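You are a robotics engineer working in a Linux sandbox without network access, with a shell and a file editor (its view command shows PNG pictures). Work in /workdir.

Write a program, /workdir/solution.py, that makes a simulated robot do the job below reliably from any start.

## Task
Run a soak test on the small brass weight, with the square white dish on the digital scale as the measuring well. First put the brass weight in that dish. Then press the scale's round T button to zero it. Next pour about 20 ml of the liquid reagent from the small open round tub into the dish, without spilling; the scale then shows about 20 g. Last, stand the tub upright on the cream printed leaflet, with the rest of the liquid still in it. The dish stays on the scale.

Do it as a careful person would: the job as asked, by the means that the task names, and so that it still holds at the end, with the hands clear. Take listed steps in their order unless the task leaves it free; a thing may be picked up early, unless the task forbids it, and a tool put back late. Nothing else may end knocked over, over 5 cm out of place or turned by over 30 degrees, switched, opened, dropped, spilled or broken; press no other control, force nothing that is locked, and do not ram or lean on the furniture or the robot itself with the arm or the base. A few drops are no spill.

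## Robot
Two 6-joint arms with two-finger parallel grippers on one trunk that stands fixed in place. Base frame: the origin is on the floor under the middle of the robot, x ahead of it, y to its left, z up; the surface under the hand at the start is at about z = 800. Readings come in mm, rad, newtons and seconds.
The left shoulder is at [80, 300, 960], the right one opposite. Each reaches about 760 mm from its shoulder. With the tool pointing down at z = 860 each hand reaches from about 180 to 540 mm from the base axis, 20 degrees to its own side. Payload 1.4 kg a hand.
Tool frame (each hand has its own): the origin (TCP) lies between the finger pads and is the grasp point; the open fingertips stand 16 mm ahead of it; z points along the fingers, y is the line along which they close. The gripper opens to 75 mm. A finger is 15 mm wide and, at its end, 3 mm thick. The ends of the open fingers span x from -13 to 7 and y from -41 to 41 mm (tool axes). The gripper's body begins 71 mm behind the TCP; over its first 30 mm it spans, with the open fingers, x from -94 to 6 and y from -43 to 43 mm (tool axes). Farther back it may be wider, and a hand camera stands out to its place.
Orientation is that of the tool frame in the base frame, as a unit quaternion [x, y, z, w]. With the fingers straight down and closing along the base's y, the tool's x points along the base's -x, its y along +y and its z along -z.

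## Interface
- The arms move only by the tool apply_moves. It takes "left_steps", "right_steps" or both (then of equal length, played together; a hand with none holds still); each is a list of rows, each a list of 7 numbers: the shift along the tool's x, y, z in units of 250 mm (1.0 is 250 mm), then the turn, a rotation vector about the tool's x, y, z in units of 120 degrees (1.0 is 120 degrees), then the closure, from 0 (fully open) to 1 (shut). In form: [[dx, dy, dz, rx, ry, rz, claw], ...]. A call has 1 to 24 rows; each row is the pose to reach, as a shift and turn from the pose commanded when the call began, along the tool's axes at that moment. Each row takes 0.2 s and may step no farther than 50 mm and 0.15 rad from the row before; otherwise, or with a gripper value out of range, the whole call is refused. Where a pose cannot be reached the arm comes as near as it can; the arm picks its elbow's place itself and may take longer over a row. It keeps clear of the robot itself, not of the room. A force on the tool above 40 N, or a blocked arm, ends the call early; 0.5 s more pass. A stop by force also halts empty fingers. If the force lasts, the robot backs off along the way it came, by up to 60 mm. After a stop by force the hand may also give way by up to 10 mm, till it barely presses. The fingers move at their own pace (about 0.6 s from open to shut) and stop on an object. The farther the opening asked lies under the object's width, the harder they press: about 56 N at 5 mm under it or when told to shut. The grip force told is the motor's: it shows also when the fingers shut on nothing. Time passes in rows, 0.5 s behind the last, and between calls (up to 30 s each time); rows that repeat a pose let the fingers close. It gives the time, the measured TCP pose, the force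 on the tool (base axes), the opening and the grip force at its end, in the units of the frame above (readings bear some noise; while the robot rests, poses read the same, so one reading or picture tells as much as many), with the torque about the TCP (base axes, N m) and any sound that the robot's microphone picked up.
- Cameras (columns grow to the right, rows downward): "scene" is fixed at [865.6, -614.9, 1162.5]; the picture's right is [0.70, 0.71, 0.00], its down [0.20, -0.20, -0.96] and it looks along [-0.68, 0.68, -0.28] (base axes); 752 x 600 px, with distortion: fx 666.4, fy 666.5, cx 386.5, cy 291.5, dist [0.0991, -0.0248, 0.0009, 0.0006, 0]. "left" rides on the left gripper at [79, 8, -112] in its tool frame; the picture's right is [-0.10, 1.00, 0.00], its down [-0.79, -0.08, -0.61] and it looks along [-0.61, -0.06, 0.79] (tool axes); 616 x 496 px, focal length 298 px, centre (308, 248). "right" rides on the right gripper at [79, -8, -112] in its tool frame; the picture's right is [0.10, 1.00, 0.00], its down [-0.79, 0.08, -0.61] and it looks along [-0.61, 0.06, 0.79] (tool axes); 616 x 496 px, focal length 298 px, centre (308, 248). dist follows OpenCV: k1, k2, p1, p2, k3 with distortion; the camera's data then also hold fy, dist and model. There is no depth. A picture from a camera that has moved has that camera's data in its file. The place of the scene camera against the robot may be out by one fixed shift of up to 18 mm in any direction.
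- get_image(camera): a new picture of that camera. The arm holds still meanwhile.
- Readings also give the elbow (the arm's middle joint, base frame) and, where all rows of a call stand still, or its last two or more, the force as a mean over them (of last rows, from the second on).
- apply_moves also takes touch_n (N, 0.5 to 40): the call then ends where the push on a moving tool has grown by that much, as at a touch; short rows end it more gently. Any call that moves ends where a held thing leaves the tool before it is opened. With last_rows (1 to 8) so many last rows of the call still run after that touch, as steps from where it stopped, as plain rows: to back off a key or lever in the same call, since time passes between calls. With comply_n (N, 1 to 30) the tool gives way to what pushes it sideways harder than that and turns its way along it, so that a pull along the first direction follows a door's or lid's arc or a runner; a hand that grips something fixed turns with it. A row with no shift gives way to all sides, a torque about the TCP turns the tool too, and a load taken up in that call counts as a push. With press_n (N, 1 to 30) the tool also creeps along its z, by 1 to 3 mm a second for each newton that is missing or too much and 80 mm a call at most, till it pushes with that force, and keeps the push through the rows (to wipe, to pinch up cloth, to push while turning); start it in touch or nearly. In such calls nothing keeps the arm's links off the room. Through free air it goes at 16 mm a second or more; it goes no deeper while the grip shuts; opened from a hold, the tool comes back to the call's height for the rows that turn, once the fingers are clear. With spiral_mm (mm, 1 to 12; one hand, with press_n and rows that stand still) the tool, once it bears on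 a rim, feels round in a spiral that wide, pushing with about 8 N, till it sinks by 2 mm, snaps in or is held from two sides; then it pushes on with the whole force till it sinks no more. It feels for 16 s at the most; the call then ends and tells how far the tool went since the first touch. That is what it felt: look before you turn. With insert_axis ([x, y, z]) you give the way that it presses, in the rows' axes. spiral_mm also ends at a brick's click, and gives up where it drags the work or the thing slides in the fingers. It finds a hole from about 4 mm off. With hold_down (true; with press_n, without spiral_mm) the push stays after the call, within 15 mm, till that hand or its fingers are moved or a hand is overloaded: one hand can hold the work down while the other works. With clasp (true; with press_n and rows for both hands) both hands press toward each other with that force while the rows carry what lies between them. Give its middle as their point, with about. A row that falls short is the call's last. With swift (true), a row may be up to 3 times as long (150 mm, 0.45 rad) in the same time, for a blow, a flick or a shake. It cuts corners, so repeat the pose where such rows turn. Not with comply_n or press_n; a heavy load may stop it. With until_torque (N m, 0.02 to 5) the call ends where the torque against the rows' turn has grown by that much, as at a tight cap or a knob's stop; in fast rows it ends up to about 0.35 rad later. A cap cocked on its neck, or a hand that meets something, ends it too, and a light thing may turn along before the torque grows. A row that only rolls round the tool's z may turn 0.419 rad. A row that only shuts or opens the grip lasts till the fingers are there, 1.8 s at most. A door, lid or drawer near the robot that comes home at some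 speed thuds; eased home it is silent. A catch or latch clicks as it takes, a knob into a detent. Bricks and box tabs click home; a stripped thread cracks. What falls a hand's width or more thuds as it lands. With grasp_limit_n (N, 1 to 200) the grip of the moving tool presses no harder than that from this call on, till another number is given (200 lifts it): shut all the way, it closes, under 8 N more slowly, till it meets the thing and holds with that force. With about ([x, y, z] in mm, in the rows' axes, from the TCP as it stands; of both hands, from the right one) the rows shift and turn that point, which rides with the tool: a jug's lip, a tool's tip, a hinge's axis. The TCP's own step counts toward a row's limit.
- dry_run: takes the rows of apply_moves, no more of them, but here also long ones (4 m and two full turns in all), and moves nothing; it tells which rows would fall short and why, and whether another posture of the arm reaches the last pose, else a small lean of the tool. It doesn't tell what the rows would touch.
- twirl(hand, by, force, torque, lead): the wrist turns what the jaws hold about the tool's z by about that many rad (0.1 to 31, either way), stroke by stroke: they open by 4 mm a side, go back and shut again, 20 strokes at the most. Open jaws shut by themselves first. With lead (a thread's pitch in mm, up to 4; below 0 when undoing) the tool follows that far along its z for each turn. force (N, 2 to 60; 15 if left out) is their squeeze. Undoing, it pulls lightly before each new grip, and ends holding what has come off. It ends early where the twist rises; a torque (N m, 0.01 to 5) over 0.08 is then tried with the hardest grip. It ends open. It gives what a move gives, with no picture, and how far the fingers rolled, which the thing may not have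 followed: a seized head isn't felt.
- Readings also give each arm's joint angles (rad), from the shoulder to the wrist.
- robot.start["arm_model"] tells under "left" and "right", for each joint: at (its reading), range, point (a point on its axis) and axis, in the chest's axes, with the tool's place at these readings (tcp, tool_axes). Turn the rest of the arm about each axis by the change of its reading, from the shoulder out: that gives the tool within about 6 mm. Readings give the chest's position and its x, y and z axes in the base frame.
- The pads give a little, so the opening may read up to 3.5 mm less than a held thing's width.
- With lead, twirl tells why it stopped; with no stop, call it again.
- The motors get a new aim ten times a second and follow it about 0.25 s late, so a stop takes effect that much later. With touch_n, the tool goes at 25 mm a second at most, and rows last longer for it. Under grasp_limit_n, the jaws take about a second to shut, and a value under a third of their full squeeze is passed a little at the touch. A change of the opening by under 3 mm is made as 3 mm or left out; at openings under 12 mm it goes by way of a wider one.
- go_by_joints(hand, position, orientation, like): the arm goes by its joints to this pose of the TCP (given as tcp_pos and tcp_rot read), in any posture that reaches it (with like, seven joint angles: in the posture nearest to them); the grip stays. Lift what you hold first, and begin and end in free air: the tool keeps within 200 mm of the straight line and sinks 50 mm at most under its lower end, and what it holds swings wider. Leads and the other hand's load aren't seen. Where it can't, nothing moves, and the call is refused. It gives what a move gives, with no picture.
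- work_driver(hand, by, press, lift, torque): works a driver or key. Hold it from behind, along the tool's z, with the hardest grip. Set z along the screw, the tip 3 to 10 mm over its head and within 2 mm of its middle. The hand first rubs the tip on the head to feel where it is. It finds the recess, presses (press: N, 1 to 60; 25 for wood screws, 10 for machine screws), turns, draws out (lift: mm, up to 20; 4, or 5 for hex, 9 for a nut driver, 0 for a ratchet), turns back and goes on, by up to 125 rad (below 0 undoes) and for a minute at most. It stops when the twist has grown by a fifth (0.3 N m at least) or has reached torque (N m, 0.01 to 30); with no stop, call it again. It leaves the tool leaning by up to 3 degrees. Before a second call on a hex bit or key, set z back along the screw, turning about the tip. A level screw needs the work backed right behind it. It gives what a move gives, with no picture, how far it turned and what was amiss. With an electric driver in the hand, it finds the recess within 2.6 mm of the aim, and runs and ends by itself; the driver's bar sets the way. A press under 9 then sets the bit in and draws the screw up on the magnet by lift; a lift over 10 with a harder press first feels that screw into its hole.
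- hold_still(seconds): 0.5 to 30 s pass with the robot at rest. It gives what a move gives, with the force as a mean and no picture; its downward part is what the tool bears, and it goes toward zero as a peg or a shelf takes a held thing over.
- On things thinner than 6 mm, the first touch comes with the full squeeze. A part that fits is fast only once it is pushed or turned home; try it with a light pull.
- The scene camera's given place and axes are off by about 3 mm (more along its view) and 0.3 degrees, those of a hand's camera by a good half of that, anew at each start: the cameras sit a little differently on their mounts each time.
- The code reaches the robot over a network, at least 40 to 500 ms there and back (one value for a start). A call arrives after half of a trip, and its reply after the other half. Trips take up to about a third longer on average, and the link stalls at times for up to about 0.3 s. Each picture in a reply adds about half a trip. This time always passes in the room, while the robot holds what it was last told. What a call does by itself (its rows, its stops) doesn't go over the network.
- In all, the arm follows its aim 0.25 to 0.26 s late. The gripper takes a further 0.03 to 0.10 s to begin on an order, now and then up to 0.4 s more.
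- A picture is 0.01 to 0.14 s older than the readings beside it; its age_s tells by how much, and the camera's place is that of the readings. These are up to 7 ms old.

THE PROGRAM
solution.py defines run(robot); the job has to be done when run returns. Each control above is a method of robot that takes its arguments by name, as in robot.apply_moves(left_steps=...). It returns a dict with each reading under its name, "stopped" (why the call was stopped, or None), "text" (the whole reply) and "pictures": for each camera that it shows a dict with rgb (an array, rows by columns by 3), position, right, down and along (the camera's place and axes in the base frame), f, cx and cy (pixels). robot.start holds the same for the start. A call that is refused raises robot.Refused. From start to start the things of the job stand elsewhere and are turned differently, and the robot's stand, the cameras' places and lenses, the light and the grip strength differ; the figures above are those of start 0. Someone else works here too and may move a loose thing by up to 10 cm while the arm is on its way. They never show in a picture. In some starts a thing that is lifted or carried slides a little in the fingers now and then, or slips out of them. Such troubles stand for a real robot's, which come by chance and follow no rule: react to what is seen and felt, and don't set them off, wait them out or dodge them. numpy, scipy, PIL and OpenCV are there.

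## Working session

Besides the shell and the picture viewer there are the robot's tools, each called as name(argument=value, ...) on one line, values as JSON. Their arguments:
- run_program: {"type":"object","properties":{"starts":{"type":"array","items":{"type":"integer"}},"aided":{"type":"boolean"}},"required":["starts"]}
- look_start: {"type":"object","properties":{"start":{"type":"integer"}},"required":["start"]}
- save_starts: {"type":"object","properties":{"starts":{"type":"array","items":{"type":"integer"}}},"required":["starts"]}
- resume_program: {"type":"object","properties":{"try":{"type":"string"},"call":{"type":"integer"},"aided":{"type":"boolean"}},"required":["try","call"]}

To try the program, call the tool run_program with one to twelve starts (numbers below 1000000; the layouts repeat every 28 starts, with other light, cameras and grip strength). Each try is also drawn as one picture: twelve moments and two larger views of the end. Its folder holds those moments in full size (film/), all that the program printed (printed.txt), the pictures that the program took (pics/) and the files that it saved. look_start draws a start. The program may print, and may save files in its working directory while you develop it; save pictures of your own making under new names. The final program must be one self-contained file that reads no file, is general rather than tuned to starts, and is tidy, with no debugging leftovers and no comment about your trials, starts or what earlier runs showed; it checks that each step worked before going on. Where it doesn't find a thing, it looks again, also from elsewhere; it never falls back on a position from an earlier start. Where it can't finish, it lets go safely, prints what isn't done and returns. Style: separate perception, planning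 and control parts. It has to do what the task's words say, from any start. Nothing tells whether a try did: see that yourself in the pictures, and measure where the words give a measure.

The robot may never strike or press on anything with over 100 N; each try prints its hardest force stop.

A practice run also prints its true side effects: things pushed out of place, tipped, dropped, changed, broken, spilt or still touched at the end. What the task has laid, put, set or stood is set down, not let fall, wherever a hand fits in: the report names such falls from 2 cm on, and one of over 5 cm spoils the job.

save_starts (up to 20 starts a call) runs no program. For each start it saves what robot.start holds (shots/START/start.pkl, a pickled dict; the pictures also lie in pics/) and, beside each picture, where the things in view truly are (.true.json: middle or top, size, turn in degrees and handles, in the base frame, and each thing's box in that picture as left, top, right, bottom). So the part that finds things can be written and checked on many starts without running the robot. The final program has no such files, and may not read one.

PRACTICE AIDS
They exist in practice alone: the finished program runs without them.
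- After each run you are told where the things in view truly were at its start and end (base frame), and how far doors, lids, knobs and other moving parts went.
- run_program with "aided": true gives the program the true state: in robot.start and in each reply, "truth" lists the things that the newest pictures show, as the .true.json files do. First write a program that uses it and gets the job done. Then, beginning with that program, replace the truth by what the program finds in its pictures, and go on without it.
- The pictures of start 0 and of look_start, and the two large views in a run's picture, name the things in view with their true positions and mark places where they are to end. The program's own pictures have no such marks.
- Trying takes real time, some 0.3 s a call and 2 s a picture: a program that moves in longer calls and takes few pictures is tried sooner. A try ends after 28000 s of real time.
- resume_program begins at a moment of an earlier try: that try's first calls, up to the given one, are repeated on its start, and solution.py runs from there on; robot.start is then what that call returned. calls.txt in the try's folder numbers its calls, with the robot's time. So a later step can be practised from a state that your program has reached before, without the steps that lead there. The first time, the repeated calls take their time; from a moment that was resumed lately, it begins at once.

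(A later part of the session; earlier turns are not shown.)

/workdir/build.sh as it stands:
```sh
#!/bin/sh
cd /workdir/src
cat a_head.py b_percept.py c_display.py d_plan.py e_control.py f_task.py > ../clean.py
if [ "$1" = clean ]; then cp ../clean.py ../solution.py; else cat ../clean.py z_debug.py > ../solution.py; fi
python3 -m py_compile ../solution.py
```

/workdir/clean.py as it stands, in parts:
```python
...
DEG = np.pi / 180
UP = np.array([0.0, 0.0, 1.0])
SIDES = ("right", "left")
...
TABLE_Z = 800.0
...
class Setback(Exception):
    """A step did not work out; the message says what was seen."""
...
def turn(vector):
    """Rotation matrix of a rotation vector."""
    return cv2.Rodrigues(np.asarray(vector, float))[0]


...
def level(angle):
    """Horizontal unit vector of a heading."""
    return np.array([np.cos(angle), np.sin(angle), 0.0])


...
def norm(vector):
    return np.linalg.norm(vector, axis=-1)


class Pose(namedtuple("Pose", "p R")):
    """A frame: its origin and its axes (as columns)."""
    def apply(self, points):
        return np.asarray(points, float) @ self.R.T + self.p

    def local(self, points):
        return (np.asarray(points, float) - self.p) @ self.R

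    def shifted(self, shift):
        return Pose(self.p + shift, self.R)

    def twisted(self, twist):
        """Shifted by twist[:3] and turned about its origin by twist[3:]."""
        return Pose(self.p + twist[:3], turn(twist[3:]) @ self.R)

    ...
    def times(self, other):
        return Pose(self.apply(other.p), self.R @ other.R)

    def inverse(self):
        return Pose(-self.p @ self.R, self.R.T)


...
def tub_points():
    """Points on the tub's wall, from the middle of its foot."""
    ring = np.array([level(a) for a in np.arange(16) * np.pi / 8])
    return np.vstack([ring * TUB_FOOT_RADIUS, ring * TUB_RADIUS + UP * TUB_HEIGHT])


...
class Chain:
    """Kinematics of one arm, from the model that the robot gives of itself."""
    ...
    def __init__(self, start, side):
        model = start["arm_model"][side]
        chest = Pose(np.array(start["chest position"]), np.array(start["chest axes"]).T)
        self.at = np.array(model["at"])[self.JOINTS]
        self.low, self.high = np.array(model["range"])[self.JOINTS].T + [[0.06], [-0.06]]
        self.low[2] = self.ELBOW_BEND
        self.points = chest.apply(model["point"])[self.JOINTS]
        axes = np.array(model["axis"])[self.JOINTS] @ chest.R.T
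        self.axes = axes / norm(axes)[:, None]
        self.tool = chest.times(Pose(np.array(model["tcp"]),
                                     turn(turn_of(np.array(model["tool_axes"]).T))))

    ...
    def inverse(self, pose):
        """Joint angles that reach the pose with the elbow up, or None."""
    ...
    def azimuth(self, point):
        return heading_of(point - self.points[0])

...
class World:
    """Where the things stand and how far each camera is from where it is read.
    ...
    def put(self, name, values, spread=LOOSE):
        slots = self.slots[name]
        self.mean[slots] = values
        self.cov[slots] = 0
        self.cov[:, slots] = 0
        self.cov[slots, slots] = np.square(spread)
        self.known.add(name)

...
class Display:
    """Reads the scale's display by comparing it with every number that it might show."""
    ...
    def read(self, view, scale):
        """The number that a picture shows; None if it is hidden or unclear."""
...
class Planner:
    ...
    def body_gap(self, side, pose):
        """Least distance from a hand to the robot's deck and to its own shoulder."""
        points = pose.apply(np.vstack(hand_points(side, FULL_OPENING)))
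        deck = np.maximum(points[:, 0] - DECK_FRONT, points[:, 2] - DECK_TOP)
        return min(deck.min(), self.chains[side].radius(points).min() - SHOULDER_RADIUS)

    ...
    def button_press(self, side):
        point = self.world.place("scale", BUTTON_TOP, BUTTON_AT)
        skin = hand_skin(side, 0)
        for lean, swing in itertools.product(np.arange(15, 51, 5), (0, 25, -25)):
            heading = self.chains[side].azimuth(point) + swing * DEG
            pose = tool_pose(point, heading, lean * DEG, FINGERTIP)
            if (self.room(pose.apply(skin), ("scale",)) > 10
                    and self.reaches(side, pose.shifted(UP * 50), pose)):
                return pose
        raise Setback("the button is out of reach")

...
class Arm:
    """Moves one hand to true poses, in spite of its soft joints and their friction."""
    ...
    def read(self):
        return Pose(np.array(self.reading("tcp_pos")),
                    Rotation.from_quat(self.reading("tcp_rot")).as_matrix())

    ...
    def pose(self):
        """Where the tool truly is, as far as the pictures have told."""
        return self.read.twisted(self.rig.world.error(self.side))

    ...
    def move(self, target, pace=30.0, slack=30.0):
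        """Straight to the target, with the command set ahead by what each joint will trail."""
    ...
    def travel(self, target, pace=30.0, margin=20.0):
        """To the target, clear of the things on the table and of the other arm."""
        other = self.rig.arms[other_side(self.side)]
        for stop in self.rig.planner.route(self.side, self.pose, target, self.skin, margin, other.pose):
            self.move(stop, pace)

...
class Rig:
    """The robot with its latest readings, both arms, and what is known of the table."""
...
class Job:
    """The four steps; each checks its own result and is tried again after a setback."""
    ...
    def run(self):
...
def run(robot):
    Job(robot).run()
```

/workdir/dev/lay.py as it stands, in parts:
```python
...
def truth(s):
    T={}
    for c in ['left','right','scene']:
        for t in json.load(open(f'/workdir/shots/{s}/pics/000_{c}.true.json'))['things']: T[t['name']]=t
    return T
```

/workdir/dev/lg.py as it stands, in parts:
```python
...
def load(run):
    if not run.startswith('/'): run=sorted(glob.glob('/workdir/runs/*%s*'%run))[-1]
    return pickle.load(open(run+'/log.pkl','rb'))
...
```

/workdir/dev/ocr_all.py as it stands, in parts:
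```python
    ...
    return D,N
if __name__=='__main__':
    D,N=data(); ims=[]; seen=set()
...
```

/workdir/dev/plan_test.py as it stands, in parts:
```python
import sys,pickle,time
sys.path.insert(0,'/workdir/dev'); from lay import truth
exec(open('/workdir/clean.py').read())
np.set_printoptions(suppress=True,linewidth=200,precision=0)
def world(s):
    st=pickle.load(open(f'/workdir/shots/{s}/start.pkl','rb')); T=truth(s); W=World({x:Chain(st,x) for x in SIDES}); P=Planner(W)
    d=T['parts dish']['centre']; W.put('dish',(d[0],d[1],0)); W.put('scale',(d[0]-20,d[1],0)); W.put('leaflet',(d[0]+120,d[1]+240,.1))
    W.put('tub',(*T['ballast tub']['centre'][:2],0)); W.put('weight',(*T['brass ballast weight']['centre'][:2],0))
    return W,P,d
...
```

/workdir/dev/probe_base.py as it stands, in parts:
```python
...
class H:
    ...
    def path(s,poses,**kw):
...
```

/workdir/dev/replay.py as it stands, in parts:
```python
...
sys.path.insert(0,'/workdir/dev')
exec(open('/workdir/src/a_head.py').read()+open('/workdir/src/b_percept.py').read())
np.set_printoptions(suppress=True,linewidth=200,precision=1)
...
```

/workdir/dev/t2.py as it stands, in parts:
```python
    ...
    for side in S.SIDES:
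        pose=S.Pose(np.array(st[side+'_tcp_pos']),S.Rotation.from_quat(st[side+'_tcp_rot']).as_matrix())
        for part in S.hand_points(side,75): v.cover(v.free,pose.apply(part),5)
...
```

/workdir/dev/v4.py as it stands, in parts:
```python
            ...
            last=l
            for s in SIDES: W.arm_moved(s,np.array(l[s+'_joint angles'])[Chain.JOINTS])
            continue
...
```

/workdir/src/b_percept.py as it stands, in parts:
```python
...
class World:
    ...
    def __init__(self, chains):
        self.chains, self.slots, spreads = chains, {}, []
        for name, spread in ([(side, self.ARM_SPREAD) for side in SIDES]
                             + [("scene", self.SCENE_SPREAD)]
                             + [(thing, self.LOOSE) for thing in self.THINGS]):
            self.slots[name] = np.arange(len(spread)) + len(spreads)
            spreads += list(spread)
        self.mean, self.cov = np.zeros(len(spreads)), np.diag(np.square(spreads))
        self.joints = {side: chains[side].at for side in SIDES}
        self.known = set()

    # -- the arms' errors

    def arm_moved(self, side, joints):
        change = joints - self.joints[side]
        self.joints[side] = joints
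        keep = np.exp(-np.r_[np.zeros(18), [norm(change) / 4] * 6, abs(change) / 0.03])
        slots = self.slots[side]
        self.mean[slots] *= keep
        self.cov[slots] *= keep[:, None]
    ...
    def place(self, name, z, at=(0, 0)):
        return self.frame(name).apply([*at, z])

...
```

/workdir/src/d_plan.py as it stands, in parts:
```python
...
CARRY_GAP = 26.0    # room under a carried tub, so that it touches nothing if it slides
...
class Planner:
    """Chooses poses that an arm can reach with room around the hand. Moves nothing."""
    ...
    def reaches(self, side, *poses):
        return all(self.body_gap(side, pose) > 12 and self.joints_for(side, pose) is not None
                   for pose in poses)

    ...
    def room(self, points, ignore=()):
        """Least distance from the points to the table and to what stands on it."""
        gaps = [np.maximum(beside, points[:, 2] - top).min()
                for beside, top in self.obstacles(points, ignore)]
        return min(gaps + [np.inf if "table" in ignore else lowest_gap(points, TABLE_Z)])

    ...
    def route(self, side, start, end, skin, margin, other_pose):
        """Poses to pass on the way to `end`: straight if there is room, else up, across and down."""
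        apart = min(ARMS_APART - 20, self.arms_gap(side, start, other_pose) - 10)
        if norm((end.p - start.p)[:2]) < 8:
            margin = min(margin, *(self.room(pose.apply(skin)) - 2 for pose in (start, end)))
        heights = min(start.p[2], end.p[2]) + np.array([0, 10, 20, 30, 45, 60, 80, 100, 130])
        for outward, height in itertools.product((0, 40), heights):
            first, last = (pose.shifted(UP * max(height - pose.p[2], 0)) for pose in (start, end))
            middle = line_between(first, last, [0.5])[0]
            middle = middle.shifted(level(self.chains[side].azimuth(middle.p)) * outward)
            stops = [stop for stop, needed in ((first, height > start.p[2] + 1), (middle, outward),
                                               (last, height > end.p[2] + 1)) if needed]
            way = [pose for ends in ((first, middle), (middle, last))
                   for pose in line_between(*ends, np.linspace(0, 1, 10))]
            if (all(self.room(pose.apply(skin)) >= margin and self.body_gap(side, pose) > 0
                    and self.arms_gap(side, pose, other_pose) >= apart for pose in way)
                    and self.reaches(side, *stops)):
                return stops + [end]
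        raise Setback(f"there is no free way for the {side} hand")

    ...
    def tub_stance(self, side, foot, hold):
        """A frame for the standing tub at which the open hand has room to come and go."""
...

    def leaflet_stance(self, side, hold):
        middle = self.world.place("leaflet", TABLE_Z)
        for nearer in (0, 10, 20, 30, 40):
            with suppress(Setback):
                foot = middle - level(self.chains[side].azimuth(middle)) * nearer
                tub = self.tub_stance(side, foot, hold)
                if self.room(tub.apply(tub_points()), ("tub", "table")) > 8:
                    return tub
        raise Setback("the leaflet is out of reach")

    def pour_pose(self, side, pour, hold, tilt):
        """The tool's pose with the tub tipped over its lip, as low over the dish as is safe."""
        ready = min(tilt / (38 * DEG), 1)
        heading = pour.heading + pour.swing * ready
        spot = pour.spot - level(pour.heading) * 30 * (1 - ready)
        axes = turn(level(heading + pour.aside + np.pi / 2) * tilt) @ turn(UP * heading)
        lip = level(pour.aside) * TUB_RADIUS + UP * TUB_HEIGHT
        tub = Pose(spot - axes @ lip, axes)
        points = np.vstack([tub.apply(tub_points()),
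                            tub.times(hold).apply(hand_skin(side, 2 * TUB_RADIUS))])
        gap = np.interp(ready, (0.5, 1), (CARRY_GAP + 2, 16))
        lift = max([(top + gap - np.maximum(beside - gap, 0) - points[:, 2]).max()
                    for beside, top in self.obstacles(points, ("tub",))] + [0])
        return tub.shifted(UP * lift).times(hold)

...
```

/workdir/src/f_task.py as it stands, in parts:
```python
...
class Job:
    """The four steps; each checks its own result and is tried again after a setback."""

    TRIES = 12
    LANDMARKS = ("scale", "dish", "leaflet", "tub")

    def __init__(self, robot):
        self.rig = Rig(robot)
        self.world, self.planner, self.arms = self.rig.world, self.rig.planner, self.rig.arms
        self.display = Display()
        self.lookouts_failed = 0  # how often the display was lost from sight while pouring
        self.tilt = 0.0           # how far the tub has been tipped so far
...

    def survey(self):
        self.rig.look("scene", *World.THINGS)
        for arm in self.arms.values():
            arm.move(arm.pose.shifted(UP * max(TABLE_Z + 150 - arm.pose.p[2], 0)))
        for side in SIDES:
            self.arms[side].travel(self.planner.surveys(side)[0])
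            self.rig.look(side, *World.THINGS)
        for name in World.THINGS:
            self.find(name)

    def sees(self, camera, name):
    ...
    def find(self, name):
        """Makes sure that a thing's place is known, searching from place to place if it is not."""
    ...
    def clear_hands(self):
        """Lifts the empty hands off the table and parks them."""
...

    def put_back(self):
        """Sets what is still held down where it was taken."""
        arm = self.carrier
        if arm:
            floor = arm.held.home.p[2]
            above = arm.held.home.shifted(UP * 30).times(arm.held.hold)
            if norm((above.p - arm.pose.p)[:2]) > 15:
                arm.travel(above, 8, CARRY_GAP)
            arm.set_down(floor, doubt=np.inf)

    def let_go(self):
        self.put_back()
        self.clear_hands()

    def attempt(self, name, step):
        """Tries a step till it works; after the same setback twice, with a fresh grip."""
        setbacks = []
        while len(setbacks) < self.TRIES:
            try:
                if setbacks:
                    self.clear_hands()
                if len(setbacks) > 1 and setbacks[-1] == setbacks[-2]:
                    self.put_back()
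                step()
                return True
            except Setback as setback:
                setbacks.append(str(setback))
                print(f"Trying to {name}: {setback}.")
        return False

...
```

```bash
cd /workdir/dev; cat > mock.py <<'E'
import sys,pickle,time,builtins
sys.path.insert(0,'/workdir/dev'); from lay import truth
exec(open('/workdir/clean.py').read())
np.set_printoptions(suppress=True,linewidth=200,precision=0)
OUT=[]
def print(*a): OUT.append(' '.join(map(str,a)))
class Refused(Exception): pass
class Robot:
    Refused=Refused
    def __init__(s,layout,seed):
        s.rng=rng=np.random.default_rng(seed)
        s.start=pickle.load(open(f'/workdir/shots/{layout}/start.pkl','rb')); T=truth(layout); s.r=dict(s.start); d=T['parts dish']['centre']
        s.T=dict(dish=np.array([d[0],d[1],0.]),scale=np.array([d[0]-20,d[1],0.]),leaflet=np.array([d[0]+120,d[1]+240,.1]),tub=np.r_[T['ballast tub']['centre'][:2],0.],weight=np.r_[T['brass ballast weight']['centre'][:2],0.])
        for n,r in (('tub',36),('weight',8)):
            for _ in range(50):
                p=s.T[n]+level(rng.uniform(0,7))*rng.uniform(30,100); o=s.T['weight' if n=='tub' else 'tub']
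                if p[0]>245+r and (abs(p-s.T['scale'])[:2]-[85,110]).max()>r+18 and norm(p-o)>90: s.T[n]=p; break
        s.calls=0; s.slide=rng.random()<.5; s.g=0
    def hold_still(s,seconds): return s.r
    def apply_moves(s,**k):
        s.calls+=1
        side='left' if 'left_steps' in k else 'right'; rows=k[side+'_steps']; r=s.r=dict(s.r,stopped=None,text=''); arm=s.job.arms[side]; base=arm.read; P=s.job.planner
        for n,row in enumerate(rows):
            if n%3 and n<len(rows)-1: continue
            pose=base.times(Pose(np.array(row[:3])*250,turn(np.array(row[3:6])*120*DEG))); q=s.loose[side].inverse(pose)
            if q is None or P.body_gap(side,pose)<-8: r['text']='out of reach'; OUT.append(f'   short {side} {pose.p} {q is None}'); break
            q7=np.zeros(7); q7[Chain.JOINTS]=q
            r[side+'_tcp_pos']=pose.p; r[side+'_tcp_rot']=Rotation.from_matrix(pose.R).as_quat(); r[side+'_joint angles']=q7
        w=(1-rows[-1][6])*75
        if w<1:
            for n,wd in (('tub',64),('weight',9.6)):
                if (arm.held and arm.held.name==n) or (norm((s.T[n]-r[side+'_tcp_pos'])[:2])<15 and r[side+'_tcp_pos'][2]<840): w=wd
        r[side+'_width']=w
        return r
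def look(rig,camera,*names):
    R=rig.robot; held=[a.held.name for a in rig.arms.values() if a.held]; seen=set()
    for n in names:
        p=np.r_[R.T[n][:2],810]
        if n in held: continue
        if camera!='scene':
            pic=R.start['pictures'][camera]; a=rig.arms[camera]; st=Pose(np.array(R.start[camera+'_tcp_pos']),Rotation.from_quat(R.start[camera+'_tcp_rot']).as_matrix())
            eye=a.pose.times(st.inverse()).times(Pose(np.array(pic['position']),np.array([pic['right'],pic['down'],pic['along']]).T)); l=eye.local(p)
            if l[2]<0 or abs(l[0]/l[2])>1 or not -.82<l[1]/l[2]<.6: continue
        rig.world.put(n,R.T[n]); seen.add(n)
    return seen
Rig.look=look
def lower(a,gap,overtravel=10): a.move(a.pose.shifted(-UP*gap),3); return 0.
Arm.lower_onto=lower
sd=Arm.set_down
def set_down(a,*x,**k):
    n=a.held.name; a.rig.robot.T[n]=np.r_[a.pose.times(a.held.hold.inverse()).p[:2],0]; sd(a,*x,**k)
Arm.set_down=set_down
World.felt=lambda *a:None
def see_hold(j,arm):
    R=j.rig.robot
    if R.slide and R.rng.random()<.15:
        R.slide=R.rng.random()<.4; t=np.r_[R.rng.uniform(-14,6),0,R.rng.uniform(0,16),0,R.rng.uniform(-10,10)*DEG,0]; OUT.append(f'   slide {t[:3]} {t[4]/DEG:.0f}')
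        arm.held=arm.held._replace(hold=arm.held.hold.twisted(t))
    return arm.held.hold
Job.see_hold=see_hold
def grams(j,camera):
    R=j.rig.robot; R.g=max(R.g,int((j.tilt/DEG-R.onset)*2.5)); return R.g
Job.grams=grams
Display.__init__=lambda s:None
if __name__=='__main__':
    for seed in range(int(sys.argv[1]),int(sys.argv[2])):
        R=Robot(seed%28,seed); R.onset=R.rng.uniform(44,58); T0={k:v.copy() for k,v in R.T.items()}; j=R.job=Job(R); OUT.clear(); t=time.time()
        R.loose={x:Chain(R.start,x) for x in SIDES}
        for c in R.loose.values(): c.low=c.low-.06; c.high=c.high+.06; c.low[2]=.3
        j.run()
        if len([o for o in OUT if not o.startswith('   slide')])>1: builtins.print(seed,'L',seed%28,'w',T0['weight'][:2],'tub',T0['tub'][:2],'dish',T0['dish'][:2],R.calls,'%.0fs'%(time.time()-t),*['\n      '+o for o in (OUT if len(OUT)<9 else OUT[:6]+['...']+OUT[-2:])],flush=True)
E
export OMP_NUM_THREADS=1; (timeout 500 python3 mock.py 0 28 > m1.txt 2>&1 &  timeout 500 python3 mock.py 28 56 > m2.txt 2>&1; wait); cat m1.txt m2.txt | cut -c1-150
```

```text
3 L 3 w [ 555. -395.] tub [395.  63.] dish [ 520. -150.] 104 11s 
         slide [-4.  0.  7.] 2 
      Trying to pour 20 g into the dish: the tub has slid in the fingers. 
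         slide [-8.  0.  5.] 8 
      Trying to pour 20 g into the dish: the tub has slid in the fingers. 
      Done; the scale shows 20 g.
8 L 8 w [ 352. -133.] tub [369. 130.] dish [520. -50.] 141 14s 
         slide [-6.  0.  6.] 2 
      Trying to pour 20 g into the dish: the tub has slid in the fingers. 
         slide [-12.   0.   6.] -1 
      Trying to pour 20 g into the dish: the tub has slid in the fingers. 
         slide [ 0.  0. 16.] -8 
      Trying to pour 20 g into the dish: the tub has slid in the fingers. 
      Done; the scale shows 20 g.
11 L 11 w [ 432. -367.] tub [417.  83.] dish [ 520. -150.] 103 10s 
         slide [ 5.  0. 10.] -3 
         slide [-1.  0.  8.] 6 
      Trying to pour 20 g into the dish: the tub has slid in the fingers. 
      Trying to pour 20 g into the dish: the tub has slid too far in the fingers to pour from. 
      Trying to pour 20 g into the dish: the tub has slid too far in the fingers to pour from. 
      Done; the scale shows 20 g.
19 L 19 w [ 348. -257.] tub [363. 131.] dish [ 520. -100.] 141 19s 
         slide [1. 0. 7.] 6 
      Trying to pour 20 g into the dish: the tub has slid in the fingers. 
         slide [2. 0. 8.] 4 
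      Trying to pour 20 g into the dish: the tub has slid in the fingers. 
         slide [-4.  0.  9.] 0 
      Trying to pour 20 g into the dish: the tub has slid in the fingers. 
      Done; the scale shows 20 g.
25 L 25 w [ 353. -294.] tub [392. 156.] dish [ 520. -150.] 93 10s 
         slide [ 1.  0. 15.] -3 
      Trying to pour 20 g into the dish: the tub has slid in the fingers. 
      Trying to pour 20 g into the dish: the tub has slid too far in the fingers to pour from. 
         slide [-2.  0. 13.] -4 
      Trying to pour 20 g into the dish: the tub has slid too far in the fingers to pour from. 
      Done; the scale shows 20 g.
28 L 0 w [ 282. -388.] tub [489.  33.] dish [ 470. -150.] 86 9s 
         slide [-7.  0.  3.] 0 
      Trying to pour 20 g into the dish: the tub has slid in the fingers. 
      Done; the scale shows 20 g.
29 L 1 w [ 544. -322.] tub [573. 155.] dish [ 570. -150.] 100 15s 
         slide [ 2.  0. 10.] 10 
      Trying to pour 20 g into the dish: the tub has slid in the fingers. 
         slide [5. 0. 5.] -0 
      Trying to pour 20 g into the dish: the tub has slid in the fingers. 
      Done; the scale shows 20 g.
35 L 7 w [ 500. -352.] tub [347. 132.] dish [ 520. -150.] 62 6s 
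         slide [-13.   0.   9.] 2 
      Trying to pour 20 g into the dish: the tub has slid in the fingers. 
         slide [-11.   0.   7.] -3 
      Trying to pour 20 g into the dish: the tub has slid too far in the fingers to pour from. 
      Trying to pour 20 g into the dish: the tub has slid too far in the fingers to pour from. 
         short left [275. 198. 894.] False 
      ... 
      Trying to clear the hands: there is no free way for the left hand. 
      Not done: pour 20 g into the dish; stand the tub on the leaflet; clear the hands.
40 L 12 w [ 457. -333.] tub [555.  33.] dish [ 570. -150.] 107 11s 
         slide [-1.  0.  1.] -9 
      Trying to pour 20 g into the dish: the tub has slid in the fingers. 
         slide [-3.  0.  9.] -2 
      Trying to pour 20 g into the dish: the tub has slid in the fingers. 
         slide [-4.  0.  3.] -3 
      Done; the scale shows 20 g.
42 L 14 w [ 482. -420.] tub [381.  43.] dish [ 520. -150.] 100 8s 
         slide [-7.  0. 15.] 3 
      Trying to pour 20 g into the dish: the tub has slid in the fingers. 
      Trying to pour 20 g into the dish: the tub has slid too far in the fingers to pour from. 
      Trying to pour 20 g into the dish: the tub has slid too far in the fingers to pour from. 
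      Done; the scale shows 20 g.
44 L 16 w [ 266. -352.] tub [501.  66.] dish [ 520. -150.] 88 7s 
         slide [4. 0. 8.] -6 
      Trying to pour 20 g into the dish: the tub has slid in the fingers. 
      Done; the scale shows 20 g.
47 L 19 w [ 406. -265.] tub [419. 108.] dish [ 520. -100.] 105 13s 
         slide [-12.   0.  12.] 9 
      Trying to pour 20 g into the dish: the tub has slid in the fingers. 
      Trying to pour 20 g into the dish: the tub has slid too far in the fingers to pour from. 
      Trying to pour 20 g into the dish: the tub has slid too far in the fingers to pour from. 
      Done; the scale shows 20 g.
48 L 20 w [ 491. -395.] tub [ 306. -152.] dish [ 470. -200.] 81 11s 
         slide [-1.  0.  7.] -2 
      Trying to pour 20 g into the dish: the tub has slid in the fingers. 
      Done; the scale shows 20 g.
53 L 25 w [ 285. -280.] tub [459. 135.] dish [ 520. -150.] 92 10s 
         slide [-7.  0.  1.] -10 
      Trying to pour 20 g into the dish: the tub has slid in the fingers. 
      Done; the scale shows 20 g.
55 L 27 w [ 326. -225.] tub [342. 157.] dish [520. -50.] 144 14s 
         slide [-12.   0.  16.] 2 
      Trying to pour 20 g into the dish: the tub has slid in the fingers. 
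      Trying to pour 20 g into the dish: the tub has slid too far in the fingers to pour from. 
      Trying to pour 20 g into the dish: the tub has slid too far in the fingers to pour from. 
         slide [-8.  0.  9.] 2 
      Trying to pour 20 g into the dish: the tub has slid in the fingers. 
      ... 
      Trying to pour 20 g into the dish: the tub has slid in the fingers. 
      Done; the scale shows 20 g.
```

```bash
cd /workdir; python3 - <<'E'
p='src/d_plan.py'; s=open(p).read()
s=s.replace('''        if norm((end.p - start.p)[:2]) < 8:
''','''        off_body = min(0, self.body_gap(side, start) - 2)
        if norm((end.p - start.p)[:2]) < 8:
''')
s=s.replace("and self.body_gap(side, pose) > 0\n","and self.body_gap(side, pose) > off_body\n")
old=s[s.index("    def leaflet_stance"):s.index("    def pour_pose")]
s=s.replace(old,'''    def free_stance(self, side, point, hold, shifts, what):
        """A stance for the held tub at a point, or by one of the shifts farther from the arm."""
        for shift in shifts:
            with suppress(Setback):
                foot = point + level(self.chains[side].azimuth(point)) * shift
                tub = self.tub_stance(side, foot, hold)
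                if self.room(tub.apply(tub_points()), ("tub", "table")) > 8:
                    return tub
        raise Setback(f"{what} is out of reach")

    def leaflet_stance(self, side, hold):
        middle = self.world.place("leaflet", TABLE_Z)
        return self.free_stance(side, middle, hold, (0, -10, -20, -30, -40), "the leaflet")

''')
open(p,'w').write(s)

p='src/b_percept.py'; s=open(p).read()
old=s[s.index("        self.mean, self.cov = np.zeros(len(spreads))"):s.index("    # -- the arms' errors")]
s=s.replace(old,'''        self.first_cov = np.diag(np.square(spreads))
        self.joints = {side: chains[side].at for side in SIDES}
        self.forget()

    def forget(self):
        self.mean, self.cov, self.known = np.zeros(len(self.first_cov)), self.first_cov.copy(), set()

''')
open(p,'w').write(s)

p='src/f_task.py'; s=open(p).read()
s=s.replace("TRIES = 12","TRIES = 18")
s=s.replace('''    def survey(self):
        self.rig.look("scene", *World.THINGS)
''','''    def survey(self):
        """Learns the table afresh, with all three cameras."""
        self.world.forget()
        self.rig.look("scene", *World.THINGS)
''')
s=s.replace('''        for name in World.THINGS:
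            self.find(name)
''','''        for name in self.LANDMARKS:
            self.find(name)
''')
old=s[s.index("    def put_back"):s.index("    def let_go")]
s=s.replace(old,'''    def put_back(self):
        """Sets what is still held down where it was taken."""
        arm = self.carrier
        if not arm:
            return
        home, hold = arm.held.home, arm.held.hold
        if norm((home.times(hold).p - arm.pose.p)[:2]) > 15:
            if arm.held.name == "tub":
                home = self.planner.free_stance(arm.side, home.p, hold, (0, 20, -20, 40), "its place")
            arm.travel(home.shifted(UP * 30).times(hold), 8, CARRY_GAP)
        arm.set_down(home.p[2], doubt=np.inf)

''')
old=s[s.index("    def attempt"):s.index("                step()\n")]
s=s.replace(old,'''    def recover(self, setbacks):
        """Gets ready for a new try: with a fresh grip and a fresh look if setbacks keep coming."""
        if len(setbacks) > 1 and setbacks[-1] == setbacks[-2]:
            self.put_back()
        self.clear_hands()
        if len(setbacks) % 3 == 0 and not self.carrier:
            self.survey()

    def attempt(self, name, step):
        """Tries a step till it works; tells whether it did."""
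        setbacks = []
        while len(setbacks) < self.TRIES:
            try:
                if setbacks:
                    self.recover(setbacks)
''')
open(p,'w').write(s)
E
./build.sh; cd dev; export OMP_NUM_THREADS=1; sed -i "s/if len(\[o for o in OUT if not o.startswith('   slide')\])>1/if len([o for o in OUT if not o.startswith('   slide') and 'has slid' not in o])>1 or 'Not' in OUT[-1]/" mock.py; (timeout 560 python3 mock.py 30 95 > m1.txt 2>&1 &  timeout 560 python3 mock.py 95 160 > m2.txt 2>&1; wait); cat m1.txt m2.txt | cut -c1-150
```

```text
141 L 1 w [ 630. -298.] tub [555.  43.] dish [ 570. -150.] 136 24s 
      Trying to put the weight in the dish: there is no free way for the right hand. 
      Trying to put the weight in the dish: there is no free way for the right hand. 
      Trying to put the weight in the dish: there is no free way for the right hand. 
      Trying to put the weight in the dish: there is no free way for the right hand. 
      Done; the scale shows 20 g.
```

```bash
cd /workdir/dev; cat > mk1.py <<'E'
import sys; seed=int(sys.argv[1]); sys.argv=['x']
exec(open('mock.py').read().split("if __name__=='__main__'")[0])
ro=Planner.route
def route(s,side,start,end,skin,margin,other):
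    try: return ro(s,side,start,end,skin,margin,other)
    except Setback:
        OUT.append(f'  route {start.p} -> {end.p} lean {np.arccos(-end.R[2,2])/DEG:.0f} rooms {s.room(start.apply(skin)):.0f} {s.room(end.apply(skin)):.0f} margin {margin} reach up {[s.reaches(side,p.shifted(UP*h)) for p in (start,end) for h in (10,20,30,45,60)]}'); raise
Planner.route=route
R=Robot(seed%28,seed); R.onset=R.rng.uniform(44,58); j=R.job=Job(R)
R.loose={x:Chain(R.start,x) for x in SIDES}
for c in R.loose.values(): c.low=c.low-.06; c.high=c.high+.06; c.low[2]=.3
j.run(); builtins.print(*OUT,sep='\n')
E
python3 mk1.py 141
```

```text
  route [ 628. -300.  855.] -> [ 556. -154.  873.] lean 25 rooms 28 10 margin 12 reach up [True, False, False, False, False, True, True, True, True, True]
Trying to put the weight in the dish: there is no free way for the right hand.
  route [ 628. -300.  855.] -> [ 556. -154.  873.] lean 25 rooms 28 10 margin 12 reach up [True, False, False, False, False, True, True, True, True, True]
Trying to put the weight in the dish: there is no free way for the right hand.
  route [ 631. -299.  855.] -> [ 556. -154.  873.] lean 25 rooms 28 10 margin 12 reach up [True, True, False, False, False, True, True, True, True, True]
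Trying to put the weight in the dish: there is no free way for the right hand.
  route [ 633. -299.  855.] -> [ 556. -154.  873.] lean 25 rooms 28 10 margin 12 reach up [True, False, False, False, False, True, True, True, True, True]
Trying to put the weight in the dish: there is no free way for the right hand.
Done; the scale shows 20 g.
```

run_program(starts=[201,204,205,208,209,210,211,212])

```text
start 201: the program ran to its end; ended at 306 s after 206 calls; force stops 0; side effects: none; picture: runs/017_start201/film.png
truly, at the start (base frame, mm): brass ballast weight middle [271.0, -328.0, 807.0], turned 39.0 degrees; parts dish middle [520.0, -150.0, 829.0], turned 0.0 degrees; kitchen scale tare button middle [555.0, -236.0, 819.0], slid to -0.0 (shut 0.0, open 2.0); ballast tub middle [419.0, 114.0, 829.0], turned -8.0 degrees; instruction leaflet middle [640.0, 90.0, 800.0], its own corners [[528.0, 154.0, 800.0], [543.0, 4.0, 800.0], [752.0, 26.0, 800.0], [737.0, 176.0, 800.0]], 100% lying open; kitchen scale middle [500.0, -150.0, 809.0], turned 0.0 degrees; toothed track middle [610.0, -465.0, 802.0], slid to -0.0 (shut -130.0, open 140.0); tail lead middle [734.0, -446.0, 804.0]; sponge middle [740.0, 560.0, 876.0]; sticky tab middle [827.0, 222.0, 801.0], turned 8.0 degrees
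truly, at the end (base frame, mm): brass ballast weight middle [512.0, -152.0, 829.0], turned 54.0 degrees; parts dish middle [520.0, -150.0, 829.0], turned 0.0 degrees; kitchen scale tare button middle [555.0, -236.0, 819.0], slid to -0.0 (shut 0.0, open 2.0); ballast tub middle [645.0, 88.0, 829.0], turned 0.0 degrees; instruction leaflet middle [641.0, 90.0, 800.0], its own corners [[529.0, 153.0, 800.0], [545.0, 4.0, 800.0], [754.0, 26.0, 800.0], [738.0, 175.0, 800.0]], 100% lying open; kitchen scale middle [500.0, -150.0, 809.0], turned 0.0 degrees; pod motor middle [614.0, -464.0, 823.0], turned 0.0 degrees; toothed track middle [610.0, -465.0, 802.0], slid to -0.0 (shut -130.0, open 140.0)
truly, parts that move: kitchen scale tare button slides from 0 (shut) to 2 (open) mm: -0 at the start, -0 to 2 on the way, -0 at the end; toothed track slides from -130 (shut) to 140 (open) mm: -0 at the start, -0 to -0 on the way, -0 at the end; tail left key slides from 0 (shut) to 2 (open) mm: -0 at the start, -0 to -0 on the way, -0 at the end; tail right key slides from 0 (shut) to 2 (open) mm: -0 at the start, -0 to -0 on the way, -0 at the end; channel switch slides from 0 (shut) to 8 (open) mm: 8 at the start, 8 to 8 on the way, 8 at the end; remote power switch slides from 0 (shut) to 8 (open) mm: 0 at the start, 0 to 0 on the way, 0 at the end; battery lid turns from 0 (shut) to 105 (open) degrees: -0 at the start, -0 to -0 on the way, -0 at the end; climb key slides from 0 (shut) to 2 (open) mm: -0 at the start, -0 to -0 on the way, -0 at the end
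Trying to put the weight in the dish: the weight is not where it was.
Done; the scale shows 20 g.

start 204: the program ran to its end; ended at 339 s after 278 calls; force stops 0; side effects: none; picture: runs/017_start204/film.png
truly, at the start (base frame, mm): brass ballast weight middle [305.0, -176.0, 807.0], turned 27.0 degrees; parts dish middle [520.0, -50.0, 829.0], turned 0.0 degrees; kitchen scale tare button middle [555.0, -136.0, 819.0], slid to -0.0 (shut 0.0, open 2.0); ballast tub middle [313.0, 141.0, 829.0], turned 32.0 degrees; instruction leaflet middle [640.0, 190.0, 800.0], its own corners [[528.0, 254.0, 800.0], [543.0, 104.0, 800.0], [752.0, 126.0, 800.0], [737.0, 276.0, 800.0]], 100% lying open; pod motor middle [614.0, -364.0, 823.0], turned 0.0 degrees; toothed track middle [610.0, -365.0, 802.0], slid to -0.0 (shut -130.0, open 140.0); kitchen scale middle [500.0, -50.0, 809.0], turned 0.0 degrees; tail lead middle [734.0, -346.0, 804.0]; charger plug middle [560.0, -631.0, 805.0], turned 0.0 degrees; tail left key middle [808.0, -262.0, 831.0], slid to -0.0 (shut 0.0, open 2.0); tail right key middle [830.0, -262.0, 831.0], slid to -0.0 (shut 0.0, open 2.0); sticky tab middle [827.0, 322.0, 801.0], turned 8.0 degrees; release card middle [830.0, 300.0, 800.0], turned 8.0 degrees; rocker arm middle [810.0, -460.0, 840.0], turned to -0.0 degrees (shut 0.0, open 35.0); sticky tab middle [833.0, 278.0, 801.0], turned 8.0 degrees
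truly, at the end (base frame, mm): brass ballast weight middle [513.0, -54.0, 829.0], turned 28.0 degrees; parts dish middle [520.0, -51.0, 829.0], turned 0.0 degrees; kitchen scale tare button middle [555.0, -136.0, 819.0], slid to -0.0 (shut 0.0, open 2.0); ballast tub middle [647.0, 188.0, 829.0], turned 79.0 degrees; instruction leaflet middle [641.0, 190.0, 800.0], its own corners [[529.0, 253.0, 800.0], [545.0, 104.0, 800.0], [754.0, 127.0, 800.0], [737.0, 276.0, 800.0]], 100% lying open; pod motor middle [614.0, -364.0, 823.0], turned 0.0 degrees; toothed track middle [610.0, -365.0, 802.0], slid to -0.0 (shut -130.0, open 140.0); kitchen scale middle [500.0, -50.0, 809.0], turned 0.0 degrees
truly, parts that move: kitchen scale tare button slides from 0 (shut) to 2 (open) mm: -0 at the start, -0 to 2 on the way, -0 at the end; toothed track slides from -130 (shut) to 140 (open) mm: -0 at the start, -0 to -0 on the way, -0 at the end; tail left key slides from 0 (shut) to 2 (open) mm: -0 at the start, -0 to -0 on the way, -0 at the end; tail right key slides from 0 (shut) to 2 (open) mm: -0 at the start, -0 to -0 on the way, -0 at the end; rocker arm turns from 0 (shut) to 35 (open) degrees: -0 at the start, -0 to -0 on the way, -0 at the end; pod power switch slides from 0 (shut) to 6 (open) mm: 0 at the start, 0 to 0 on the way, 0 at the end; climb key slides from 0 (shut) to 2 (open) mm: -0 at the start, -0 to -0 on the way, -0 at the end; battery lid turns from 0 (shut) to 105 (open) degrees: -0 at the start, -0 to -0 on the way, -0 at the end
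Trying to pour 20 g into the dish: the display cannot be followed.
Done; the scale shows 20 g.

start 205: the program ran to its end; ended at 452 s after 298 calls; force stops 0; side effects: none; picture: runs/017_start205/film.png
truly, at the start (base frame, mm): brass ballast weight middle [372.0, -176.0, 807.0], turned 129.0 degrees; parts dish middle [520.0, -50.0, 829.0], turned 0.0 degrees; kitchen scale tare button middle [555.0, -136.0, 819.0], slid to -0.0 (shut 0.0, open 2.0); ballast tub middle [301.0, 126.0, 829.0], turned 50.0 degrees; instruction leaflet middle [640.0, 190.0, 800.0], its own corners [[528.0, 254.0, 800.0], [543.0, 104.0, 800.0], [752.0, 126.0, 800.0], [737.0, 276.0, 800.0]], 100% lying open; pod motor middle [614.0, -364.0, 823.0], turned 0.0 degrees; toothed track middle [610.0, -365.0, 802.0], slid to -0.0 (shut -130.0, open 140.0); kitchen scale middle [500.0, -50.0, 809.0], turned 0.0 degrees; tail lead middle [734.0, -346.0, 804.0]; tail left key middle [808.0, -262.0, 831.0], slid to -0.0 (shut 0.0, open 2.0); tail right key middle [830.0, -262.0, 831.0], slid to -0.0 (shut 0.0, open 2.0)
truly, at the end (base frame, mm): brass ballast weight middle [509.0, -54.0, 829.0], turned 133.0 degrees; parts dish middle [520.0, -50.0, 829.0], turned 0.0 degrees; kitchen scale tare button middle [555.0, -136.0, 819.0], slid to -0.0 (shut 0.0, open 2.0); ballast tub middle [645.0, 190.0, 829.0], turned 100.0 degrees; instruction leaflet middle [641.0, 190.0, 800.0], its own corners [[529.0, 253.0, 800.0], [545.0, 104.0, 800.0], [753.0, 127.0, 800.0], [737.0, 276.0, 800.0]], 100% lying open; toothed track middle [610.0, -365.0, 802.0], slid to -0.0 (shut -130.0, open 140.0); kitchen scale middle [500.0, -50.0, 809.0], turned 0.0 degrees
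truly, parts that move: kitchen scale tare button slides from 0 (shut) to 2 (open) mm: -0 at the start, -0 to 2 on the way, -0 at the end; toothed track slides from -130 (shut) to 140 (open) mm: -0 at the start, -0 to -0 on the way, -0 at the end; tail left key slides from 0 (shut) to 2 (open) mm: -0 at the start, -0 to -0 on the way, -0 at the end; tail right key slides from 0 (shut) to 2 (open) mm: -0 at the start, -0 to -0 on the way, -0 at the end; pod power switch slides from 0 (shut) to 6 (open) mm: 0 at the start, 0 to 0 on the way, 0 at the end; battery lid turns from 0 (shut) to 105 (open) degrees: -0 at the start, -0 to -0 on the way, -0 at the end; dive key slides from 0 (shut) to 2 (open) mm: -0 at the start, -0 to -0 on the way, -0 at the end; channel switch slides from 0 (shut) to 8 (open) mm: 8 at the start, 8 to 8 on the way, 8 at the end
Trying to pour 20 g into the dish: the left camera does not find the tub.
Trying to pour 20 g into the dish: the left camera does not find the tub.
Trying to pour 20 g into the dish: the left camera does not find the tub.
Done; the scale shows 20 g.

start 208: the program ran to its end; ended at 270 s after 161 calls; force stops 0; side effects: none; picture: runs/017_start208/film.png
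truly, at the start (base frame, mm): brass ballast weight middle [446.0, -239.0, 807.0], turned 90.0 degrees; parts dish middle [570.0, -150.0, 829.0], turned 0.0 degrees; kitchen scale tare button middle [605.0, -236.0, 819.0], slid to -0.0 (shut 0.0, open 2.0); ballast tub middle [522.0, 23.0, 829.0], turned -78.0 degrees; instruction leaflet middle [690.0, 90.0, 800.0], its own corners [[578.0, 154.0, 800.0], [593.0, 4.0, 800.0], [802.0, 26.0, 800.0], [787.0, 176.0, 800.0]], 100% lying open; kitchen scale middle [550.0, -150.0, 809.0], turned 0.0 degrees; toothed track middle [660.0, -465.0, 802.0], slid to -0.0 (shut -130.0, open 140.0)
truly, at the end (base frame, mm): brass ballast weight middle [561.0, -152.0, 829.0], turned 98.0 degrees; parts dish middle [570.0, -150.0, 829.0], turned 0.0 degrees; kitchen scale tare button middle [605.0, -236.0, 819.0], slid to -0.0 (shut 0.0, open 2.0); ballast tub middle [697.0, 89.0, 829.0], turned -65.0 degrees; instruction leaflet middle [691.0, 90.0, 800.0], its own corners [[578.0, 153.0, 800.0], [594.0, 4.0, 800.0], [803.0, 26.0, 800.0], [787.0, 175.0, 800.0]], 100% lying open; kitchen scale middle [550.0, -150.0, 809.0], turned 0.0 degrees; pod motor middle [664.0, -464.0, 823.0], turned 0.0 degrees
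truly, parts that move: kitchen scale tare button slides from 0 (shut) to 2 (open) mm: -0 at the start, -0 to 2 on the way, -0 at the end; toothed track slides from -130 (shut) to 140 (open) mm: -0 at the start, -0 to -0 on the way, -0 at the end; tail left key slides from 0 (shut) to 2 (open) mm: -0 at the start, -0 to -0 on the way, -0 at the end; pod power switch slides from 0 (shut) to 6 (open) mm: 0 at the start, 0 to 0 on the way, 0 at the end; battery lid turns from 0 (shut) to 105 (open) degrees: -0 at the start, -0 to -0 on the way, -0 at the end; tail right key slides from 0 (shut) to 2 (open) mm: -0 at the start, -0 to -0 on the way, -0 at the end; channel switch slides from 0 (shut) to 8 (open) mm: 8 at the start, 8 to 8 on the way, 8 at the end; remote power switch slides from 0 (shut) to 8 (open) mm: 0 at the start, 0 to 0 on the way, 0 at the end
Done; the scale shows 20 g.

start 209: the program ran to its end; ended at 276 s after 194 calls; force stops 0; side effects: none; picture: runs/017_start209/film.png
truly, at the start (base frame, mm): brass ballast weight middle [431.0, -353.0, 807.0], turned 165.0 degrees; parts dish middle [470.0, -200.0, 829.0], turned 0.0 degrees; kitchen scale tare button middle [505.0, -286.0, 819.0], slid to -0.0 (shut 0.0, open 2.0); ballast tub middle [279.0, -94.0, 829.0], turned -89.0 degrees; instruction leaflet middle [590.0, 40.0, 800.0], its own corners [[478.0, 104.0, 800.0], [493.0, -46.0, 800.0], [702.0, -24.0, 800.0], [687.0, 126.0, 800.0]], 100% lying open; kitchen scale middle [450.0, -200.0, 809.0], turned 0.0 degrees; pod power switch middle [557.0, -506.0, 843.0], slid to 0.0 (shut 0.0, open 6.0); pod motor middle [564.0, -514.0, 823.0], turned 0.0 degrees; toothed track middle [560.0, -515.0, 802.0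], slid to -0.0 (shut -130.0, open 140.0); tail lead middle [684.0, -496.0, 804.0]; sponge middle [690.0, 510.0, 876.0]; tail left key middle [758.0, -412.0, 831.0], slid to -0.0 (shut 0.0, open 2.0); tail right key middle [780.0, -412.0, 831.0], slid to -0.0 (shut 0.0, open 2.0); sticky tab middle [777.0, 172.0, 801.0], turned 8.0 degrees; release card middle [780.0, 150.0, 800.0], turned 8.0 degrees; remote control middle [801.0, -430.0, 815.0], turned 0.0 degrees
truly, at the end (base frame, mm): brass ballast weight middle [459.0, -200.0, 829.0], turned 145.0 degrees; parts dish middle [470.0, -200.0, 829.0], turned 0.0 degrees; kitchen scale tare button middle [505.0, -286.0, 819.0], slid to -0.0 (shut 0.0, open 2.0); ballast tub middle [595.0, 37.0, 829.0], turned -42.0 degrees; instruction leaflet middle [591.0, 40.0, 800.0], its own corners [[479.0, 103.0, 800.0], [494.0, -46.0, 800.0], [703.0, -24.0, 800.0], [687.0, 125.0, 800.0]], 100% lying open; kitchen scale middle [450.0, -200.0, 809.0], turned 0.0 degrees; pod motor middle [564.0, -514.0, 823.0], turned 0.0 degrees; toothed track middle [560.0, -515.0, 802.0], slid to -0.0 (shut -130.0, open 140.0)
truly, parts that move: kitchen scale tare button slides from 0 (shut) to 2 (open) mm: -0 at the start, -0 to 2 on the way, -0 at the end; pod power switch slides from 0 (shut) to 6 (open) mm: 0 at the start, 0 to 0 on the way, 0 at the end; toothed track slides from -130 (shut) to 140 (open) mm: -0 at the start, -0 to -0 on the way, -0 at the end; tail left key slides from 0 (shut) to 2 (open) mm: -0 at the start, -0 to -0 on the way, -0 at the end; tail right key slides from 0 (shut) to 2 (open) mm: -0 at the start, -0 to -0 on the way, -0 at the end; battery lid turns from 0 (shut) to 105 (open) degrees: -0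 at the start, -0 to -0 on the way, -0 at the end; climb key slides from 0 (shut) to 2 (open) mm: -0 at the start, -0 to -0 on the way, -0 at the end; dive key slides from 0 (shut) to 2 (open) mm: -0 at the start, -0 to -0 on the way, -0 at the end
Done; the scale shows 20 g.

start 210: the program ran to its end; ended at 284 s after 206 calls; force stops 0; side effects: none; picture: runs/017_start210/film.png
truly, at the start (base frame, mm): brass ballast weight middle [406.0, -399.0, 807.0], turned 112.0 degrees; parts dish middle [520.0, -150.0, 829.0], turned 0.0 degrees; kitchen scale tare button middle [555.0, -236.0, 819.0], slid to -0.0 (shut 0.0, open 2.0); ballast tub middle [342.0, 89.0, 829.0], turned 136.0 degrees; instruction leaflet middle [640.0, 90.0, 800.0], its own corners [[528.0, 154.0, 800.0], [543.0, 4.0, 800.0], [752.0, 26.0, 800.0], [737.0, 176.0, 800.0]], 100% lying open; kitchen scale middle [500.0, -150.0, 809.0], turned 0.0 degrees; pod motor middle [614.0, -464.0, 823.0], turned 0.0 degrees; toothed track middle [610.0, -465.0, 802.0], slid to -0.0 (shut -130.0, open 140.0); tail lead middle [734.0, -446.0, 804.0]; tail left key middle [808.0, -362.0, 831.0], slid to -0.0 (shut 0.0, open 2.0); sponge middle [740.0, 560.0, 876.0]; tail right key middle [830.0, -362.0, 831.0], slid to -0.0 (shut 0.0, open 2.0); sticky tab middle [827.0, 222.0, 801.0], turned 8.0 degrees
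truly, at the end (base frame, mm): brass ballast weight middle [506.0, -155.0, 829.0], turned 159.0 degrees; parts dish middle [520.0, -150.0, 829.0], turned 0.0 degrees; kitchen scale tare button middle [555.0, -236.0, 819.0], slid to -0.0 (shut 0.0, open 2.0); ballast tub middle [643.0, 89.0, 829.0], turned 169.0 degrees; instruction leaflet middle [641.0, 90.0, 800.0], its own corners [[528.0, 153.0, 800.0], [544.0, 4.0, 800.0], [753.0, 26.0, 800.0], [737.0, 175.0, 800.0]], 100% lying open; kitchen scale middle [500.0, -150.0, 809.0], turned 0.0 degrees; pod motor middle [614.0, -464.0, 823.0], turned 0.0 degrees; toothed track middle [610.0, -465.0, 802.0], slid to -0.0 (shut -130.0, open 140.0)
truly, parts that move: kitchen scale tare button slides from 0 (shut) to 2 (open) mm: -0 at the start, -0 to 2 on the way, -0 at the end; toothed track slides from -130 (shut) to 140 (open) mm: -0 at the start, -0 to -0 on the way, -0 at the end; tail left key slides from 0 (shut) to 2 (open) mm: -0 at the start, -0 to -0 on the way, -0 at the end; tail right key slides from 0 (shut) to 2 (open) mm: -0 at the start, -0 to -0 on the way, -0 at the end; rocker arm turns from 0 (shut) to 35 (open) degrees: -0 at the start, -0 to -0 on the way, -0 at the end; battery lid turns from 0 (shut) to 105 (open) degrees: -0 at the start, -0 to -0 on the way, -0 at the end; channel switch slides from 0 (shut) to 8 (open) mm: 8 at the start, 8 to 8 on the way, 8 at the end; climb key slides from 0 (shut) to 2 (open) mm: -0 at the start, -0 to -0 on the way, -0 at the end
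Trying to put the weight in the dish: the weight is not where it was.
Done; the scale shows 20 g.

start 211: the program ran to its end; ended at 258 s after 184 calls; force stops 0; side effects: none; picture: runs/017_start211/film.png
truly, at the start (base frame, mm): brass ballast weight middle [475.0, -461.0, 807.0], turned -13.0 degrees; parts dish middle [520.0, -200.0, 829.0], turned 0.0 degrees; kitchen scale tare button middle [555.0, -286.0, 819.0], slid to -0.0 (shut 0.0, open 2.0); ballast tub middle [424.0, 125.0, 829.0], turned -84.0 degrees; instruction leaflet middle [640.0, 40.0, 800.0], its own corners [[528.0, 104.0, 800.0], [543.0, -46.0, 800.0], [752.0, -24.0, 800.0], [737.0, 126.0, 800.0]], 100% lying open; kitchen scale middle [500.0, -200.0, 809.0], turned 0.0 degrees; pod motor middle [614.0, -514.0, 823.0], turned 0.0 degrees; toothed track middle [610.0, -515.0, 802.0], slid to -0.0 (shut -130.0, open 140.0); tail lead middle [734.0, -496.0, 804.0]; sponge middle [740.0, 510.0, 876.0]
truly, at the end (base frame, mm): brass ballast weight middle [507.0, -201.0, 829.0], turned 21.0 degrees; parts dish middle [520.0, -200.0, 829.0], turned 0.0 degrees; kitchen scale tare button middle [555.0, -286.0, 819.0], slid to -0.0 (shut 0.0, open 2.0); ballast tub middle [646.0, 37.0, 829.0], turned -82.0 degrees; instruction leaflet middle [641.0, 39.0, 800.0], its own corners [[529.0, 103.0, 800.0], [545.0, -46.0, 800.0], [753.0, -24.0, 800.0], [738.0, 125.0, 800.0]], 100% lying open; kitchen scale middle [500.0, -200.0, 809.0], turned 0.0 degrees; pod motor middle [614.0, -514.0, 823.0], turned 0.0 degrees; toothed track middle [610.0, -515.0, 802.0], slid to -0.0 (shut -130.0, open 140.0)
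truly, parts that move: kitchen scale tare button slides from 0 (shut) to 2 (open) mm: -0 at the start, -0 to 2 on the way, -0 at the end; toothed track slides from -130 (shut) to 140 (open) mm: -0 at the start, -0 to -0 on the way, -0 at the end; tail left key slides from 0 (shut) to 2 (open) mm: -0 at the start, -0 to -0 on the way, -0 at the end; tail right key slides from 0 (shut) to 2 (open) mm: -0 at the start, -0 to -0 on the way, -0 at the end; rocker arm turns from 0 (shut) to 35 (open) degrees: -0 at the start, -0 to -0 on the way, -0 at the end; battery lid turns from 0 (shut) to 105 (open) degrees: -0 at the start, -0 to -0 on the way, -0 at the end; battery lid catch slides from 0 (shut) to 7 (open) mm: 0 at the start, 0 to 0 on the way, 0 at the end; pod power switch slides from 0 (shut) to 6 (open) mm: 0 at the start, 0 to 0 on the way, 0 at the end
Done; the scale shows 20 g.

start 212: the program ran to its end; ended at 344 s after 258 calls; force stops 0; side effects: none; picture: runs/017_start212/film.png
truly, at the start (base frame, mm): brass ballast weight middle [359.0, -381.0, 807.0], turned 11.0 degrees; parts dish middle [520.0, -150.0, 829.0], turned 0.0 degrees; kitchen scale tare button middle [555.0, -236.0, 819.0], slid to -0.0 (shut 0.0, open 2.0); ballast tub middle [470.0, 30.0, 829.0], turned 174.0 degrees; instruction leaflet middle [640.0, 90.0, 800.0], its own corners [[528.0, 154.0, 800.0], [543.0, 4.0, 800.0], [752.0, 26.0, 800.0], [737.0, 176.0, 800.0]], 100% lying open; kitchen scale middle [500.0, -150.0, 809.0], turned 0.0 degrees; pod motor middle [614.0, -464.0, 823.0], turned 0.0 degrees; toothed track middle [610.0, -465.0, 802.0], slid to -0.0 (shut -130.0, open 140.0); tail lead middle [734.0, -446.0, 804.0];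 sponge middle [740.0, 560.0, 876.0]; sticky tab middle [827.0, 222.0, 801.0], turned 8.0 degrees
truly, at the end (base frame, mm): brass ballast weight middle [509.0, -150.0, 829.0], turned 46.0 degrees; parts dish middle [520.0, -150.0, 829.0], turned 0.0 degrees; kitchen scale tare button middle [555.0, -236.0, 819.0], slid to -0.0 (shut 0.0, open 2.0); ballast tub middle [645.0, 87.0, 829.0], turned -172.0 degrees; instruction leaflet middle [642.0, 89.0, 800.0], its own corners [[529.0, 152.0, 800.0], [546.0, 3.0, 800.0], [754.0, 27.0, 800.0], [738.0, 176.0, 800.0]], 100% lying open; kitchen scale middle [500.0, -150.0, 809.0], turned 0.0 degrees; pod motor middle [614.0, -464.0, 823.0], turned 0.0 degrees; toothed track middle [610.0, -465.0, 802.0], slid to -0.0 (shut -130.0, open 140.0)
truly, parts that move: kitchen scale tare button slides from 0 (shut) to 2 (open) mm: -0 at the start, -0 to 2 on the way, -0 at the end; toothed track slides from -130 (shut) to 140 (open) mm: -0 at the start, -0 to -0 on the way, -0 at the end; tail left key slides from 0 (shut) to 2 (open) mm: -0 at the start, -0 to -0 on the way, -0 at the end; tail right key slides from 0 (shut) to 2 (open) mm: -0 at the start, -0 to -0 on the way, -0 at the end; channel switch slides from 0 (shut) to 8 (open) mm: 8 at the start, 8 to 8 on the way, 8 at the end; remote power switch slides from 0 (shut) to 8 (open) mm: 0 at the start, 0 to 0 on the way, 0 at the end; battery lid turns from 0 (shut) to 105 (open) degrees: -0 at the start, -0 to -0 on the way, -0 at the end; climb key slides from 0 (shut) to 2 (open) mm: -0 at the start, -0 to -0 on the way, -0 at the end
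Done; the scale shows 20 g.
```

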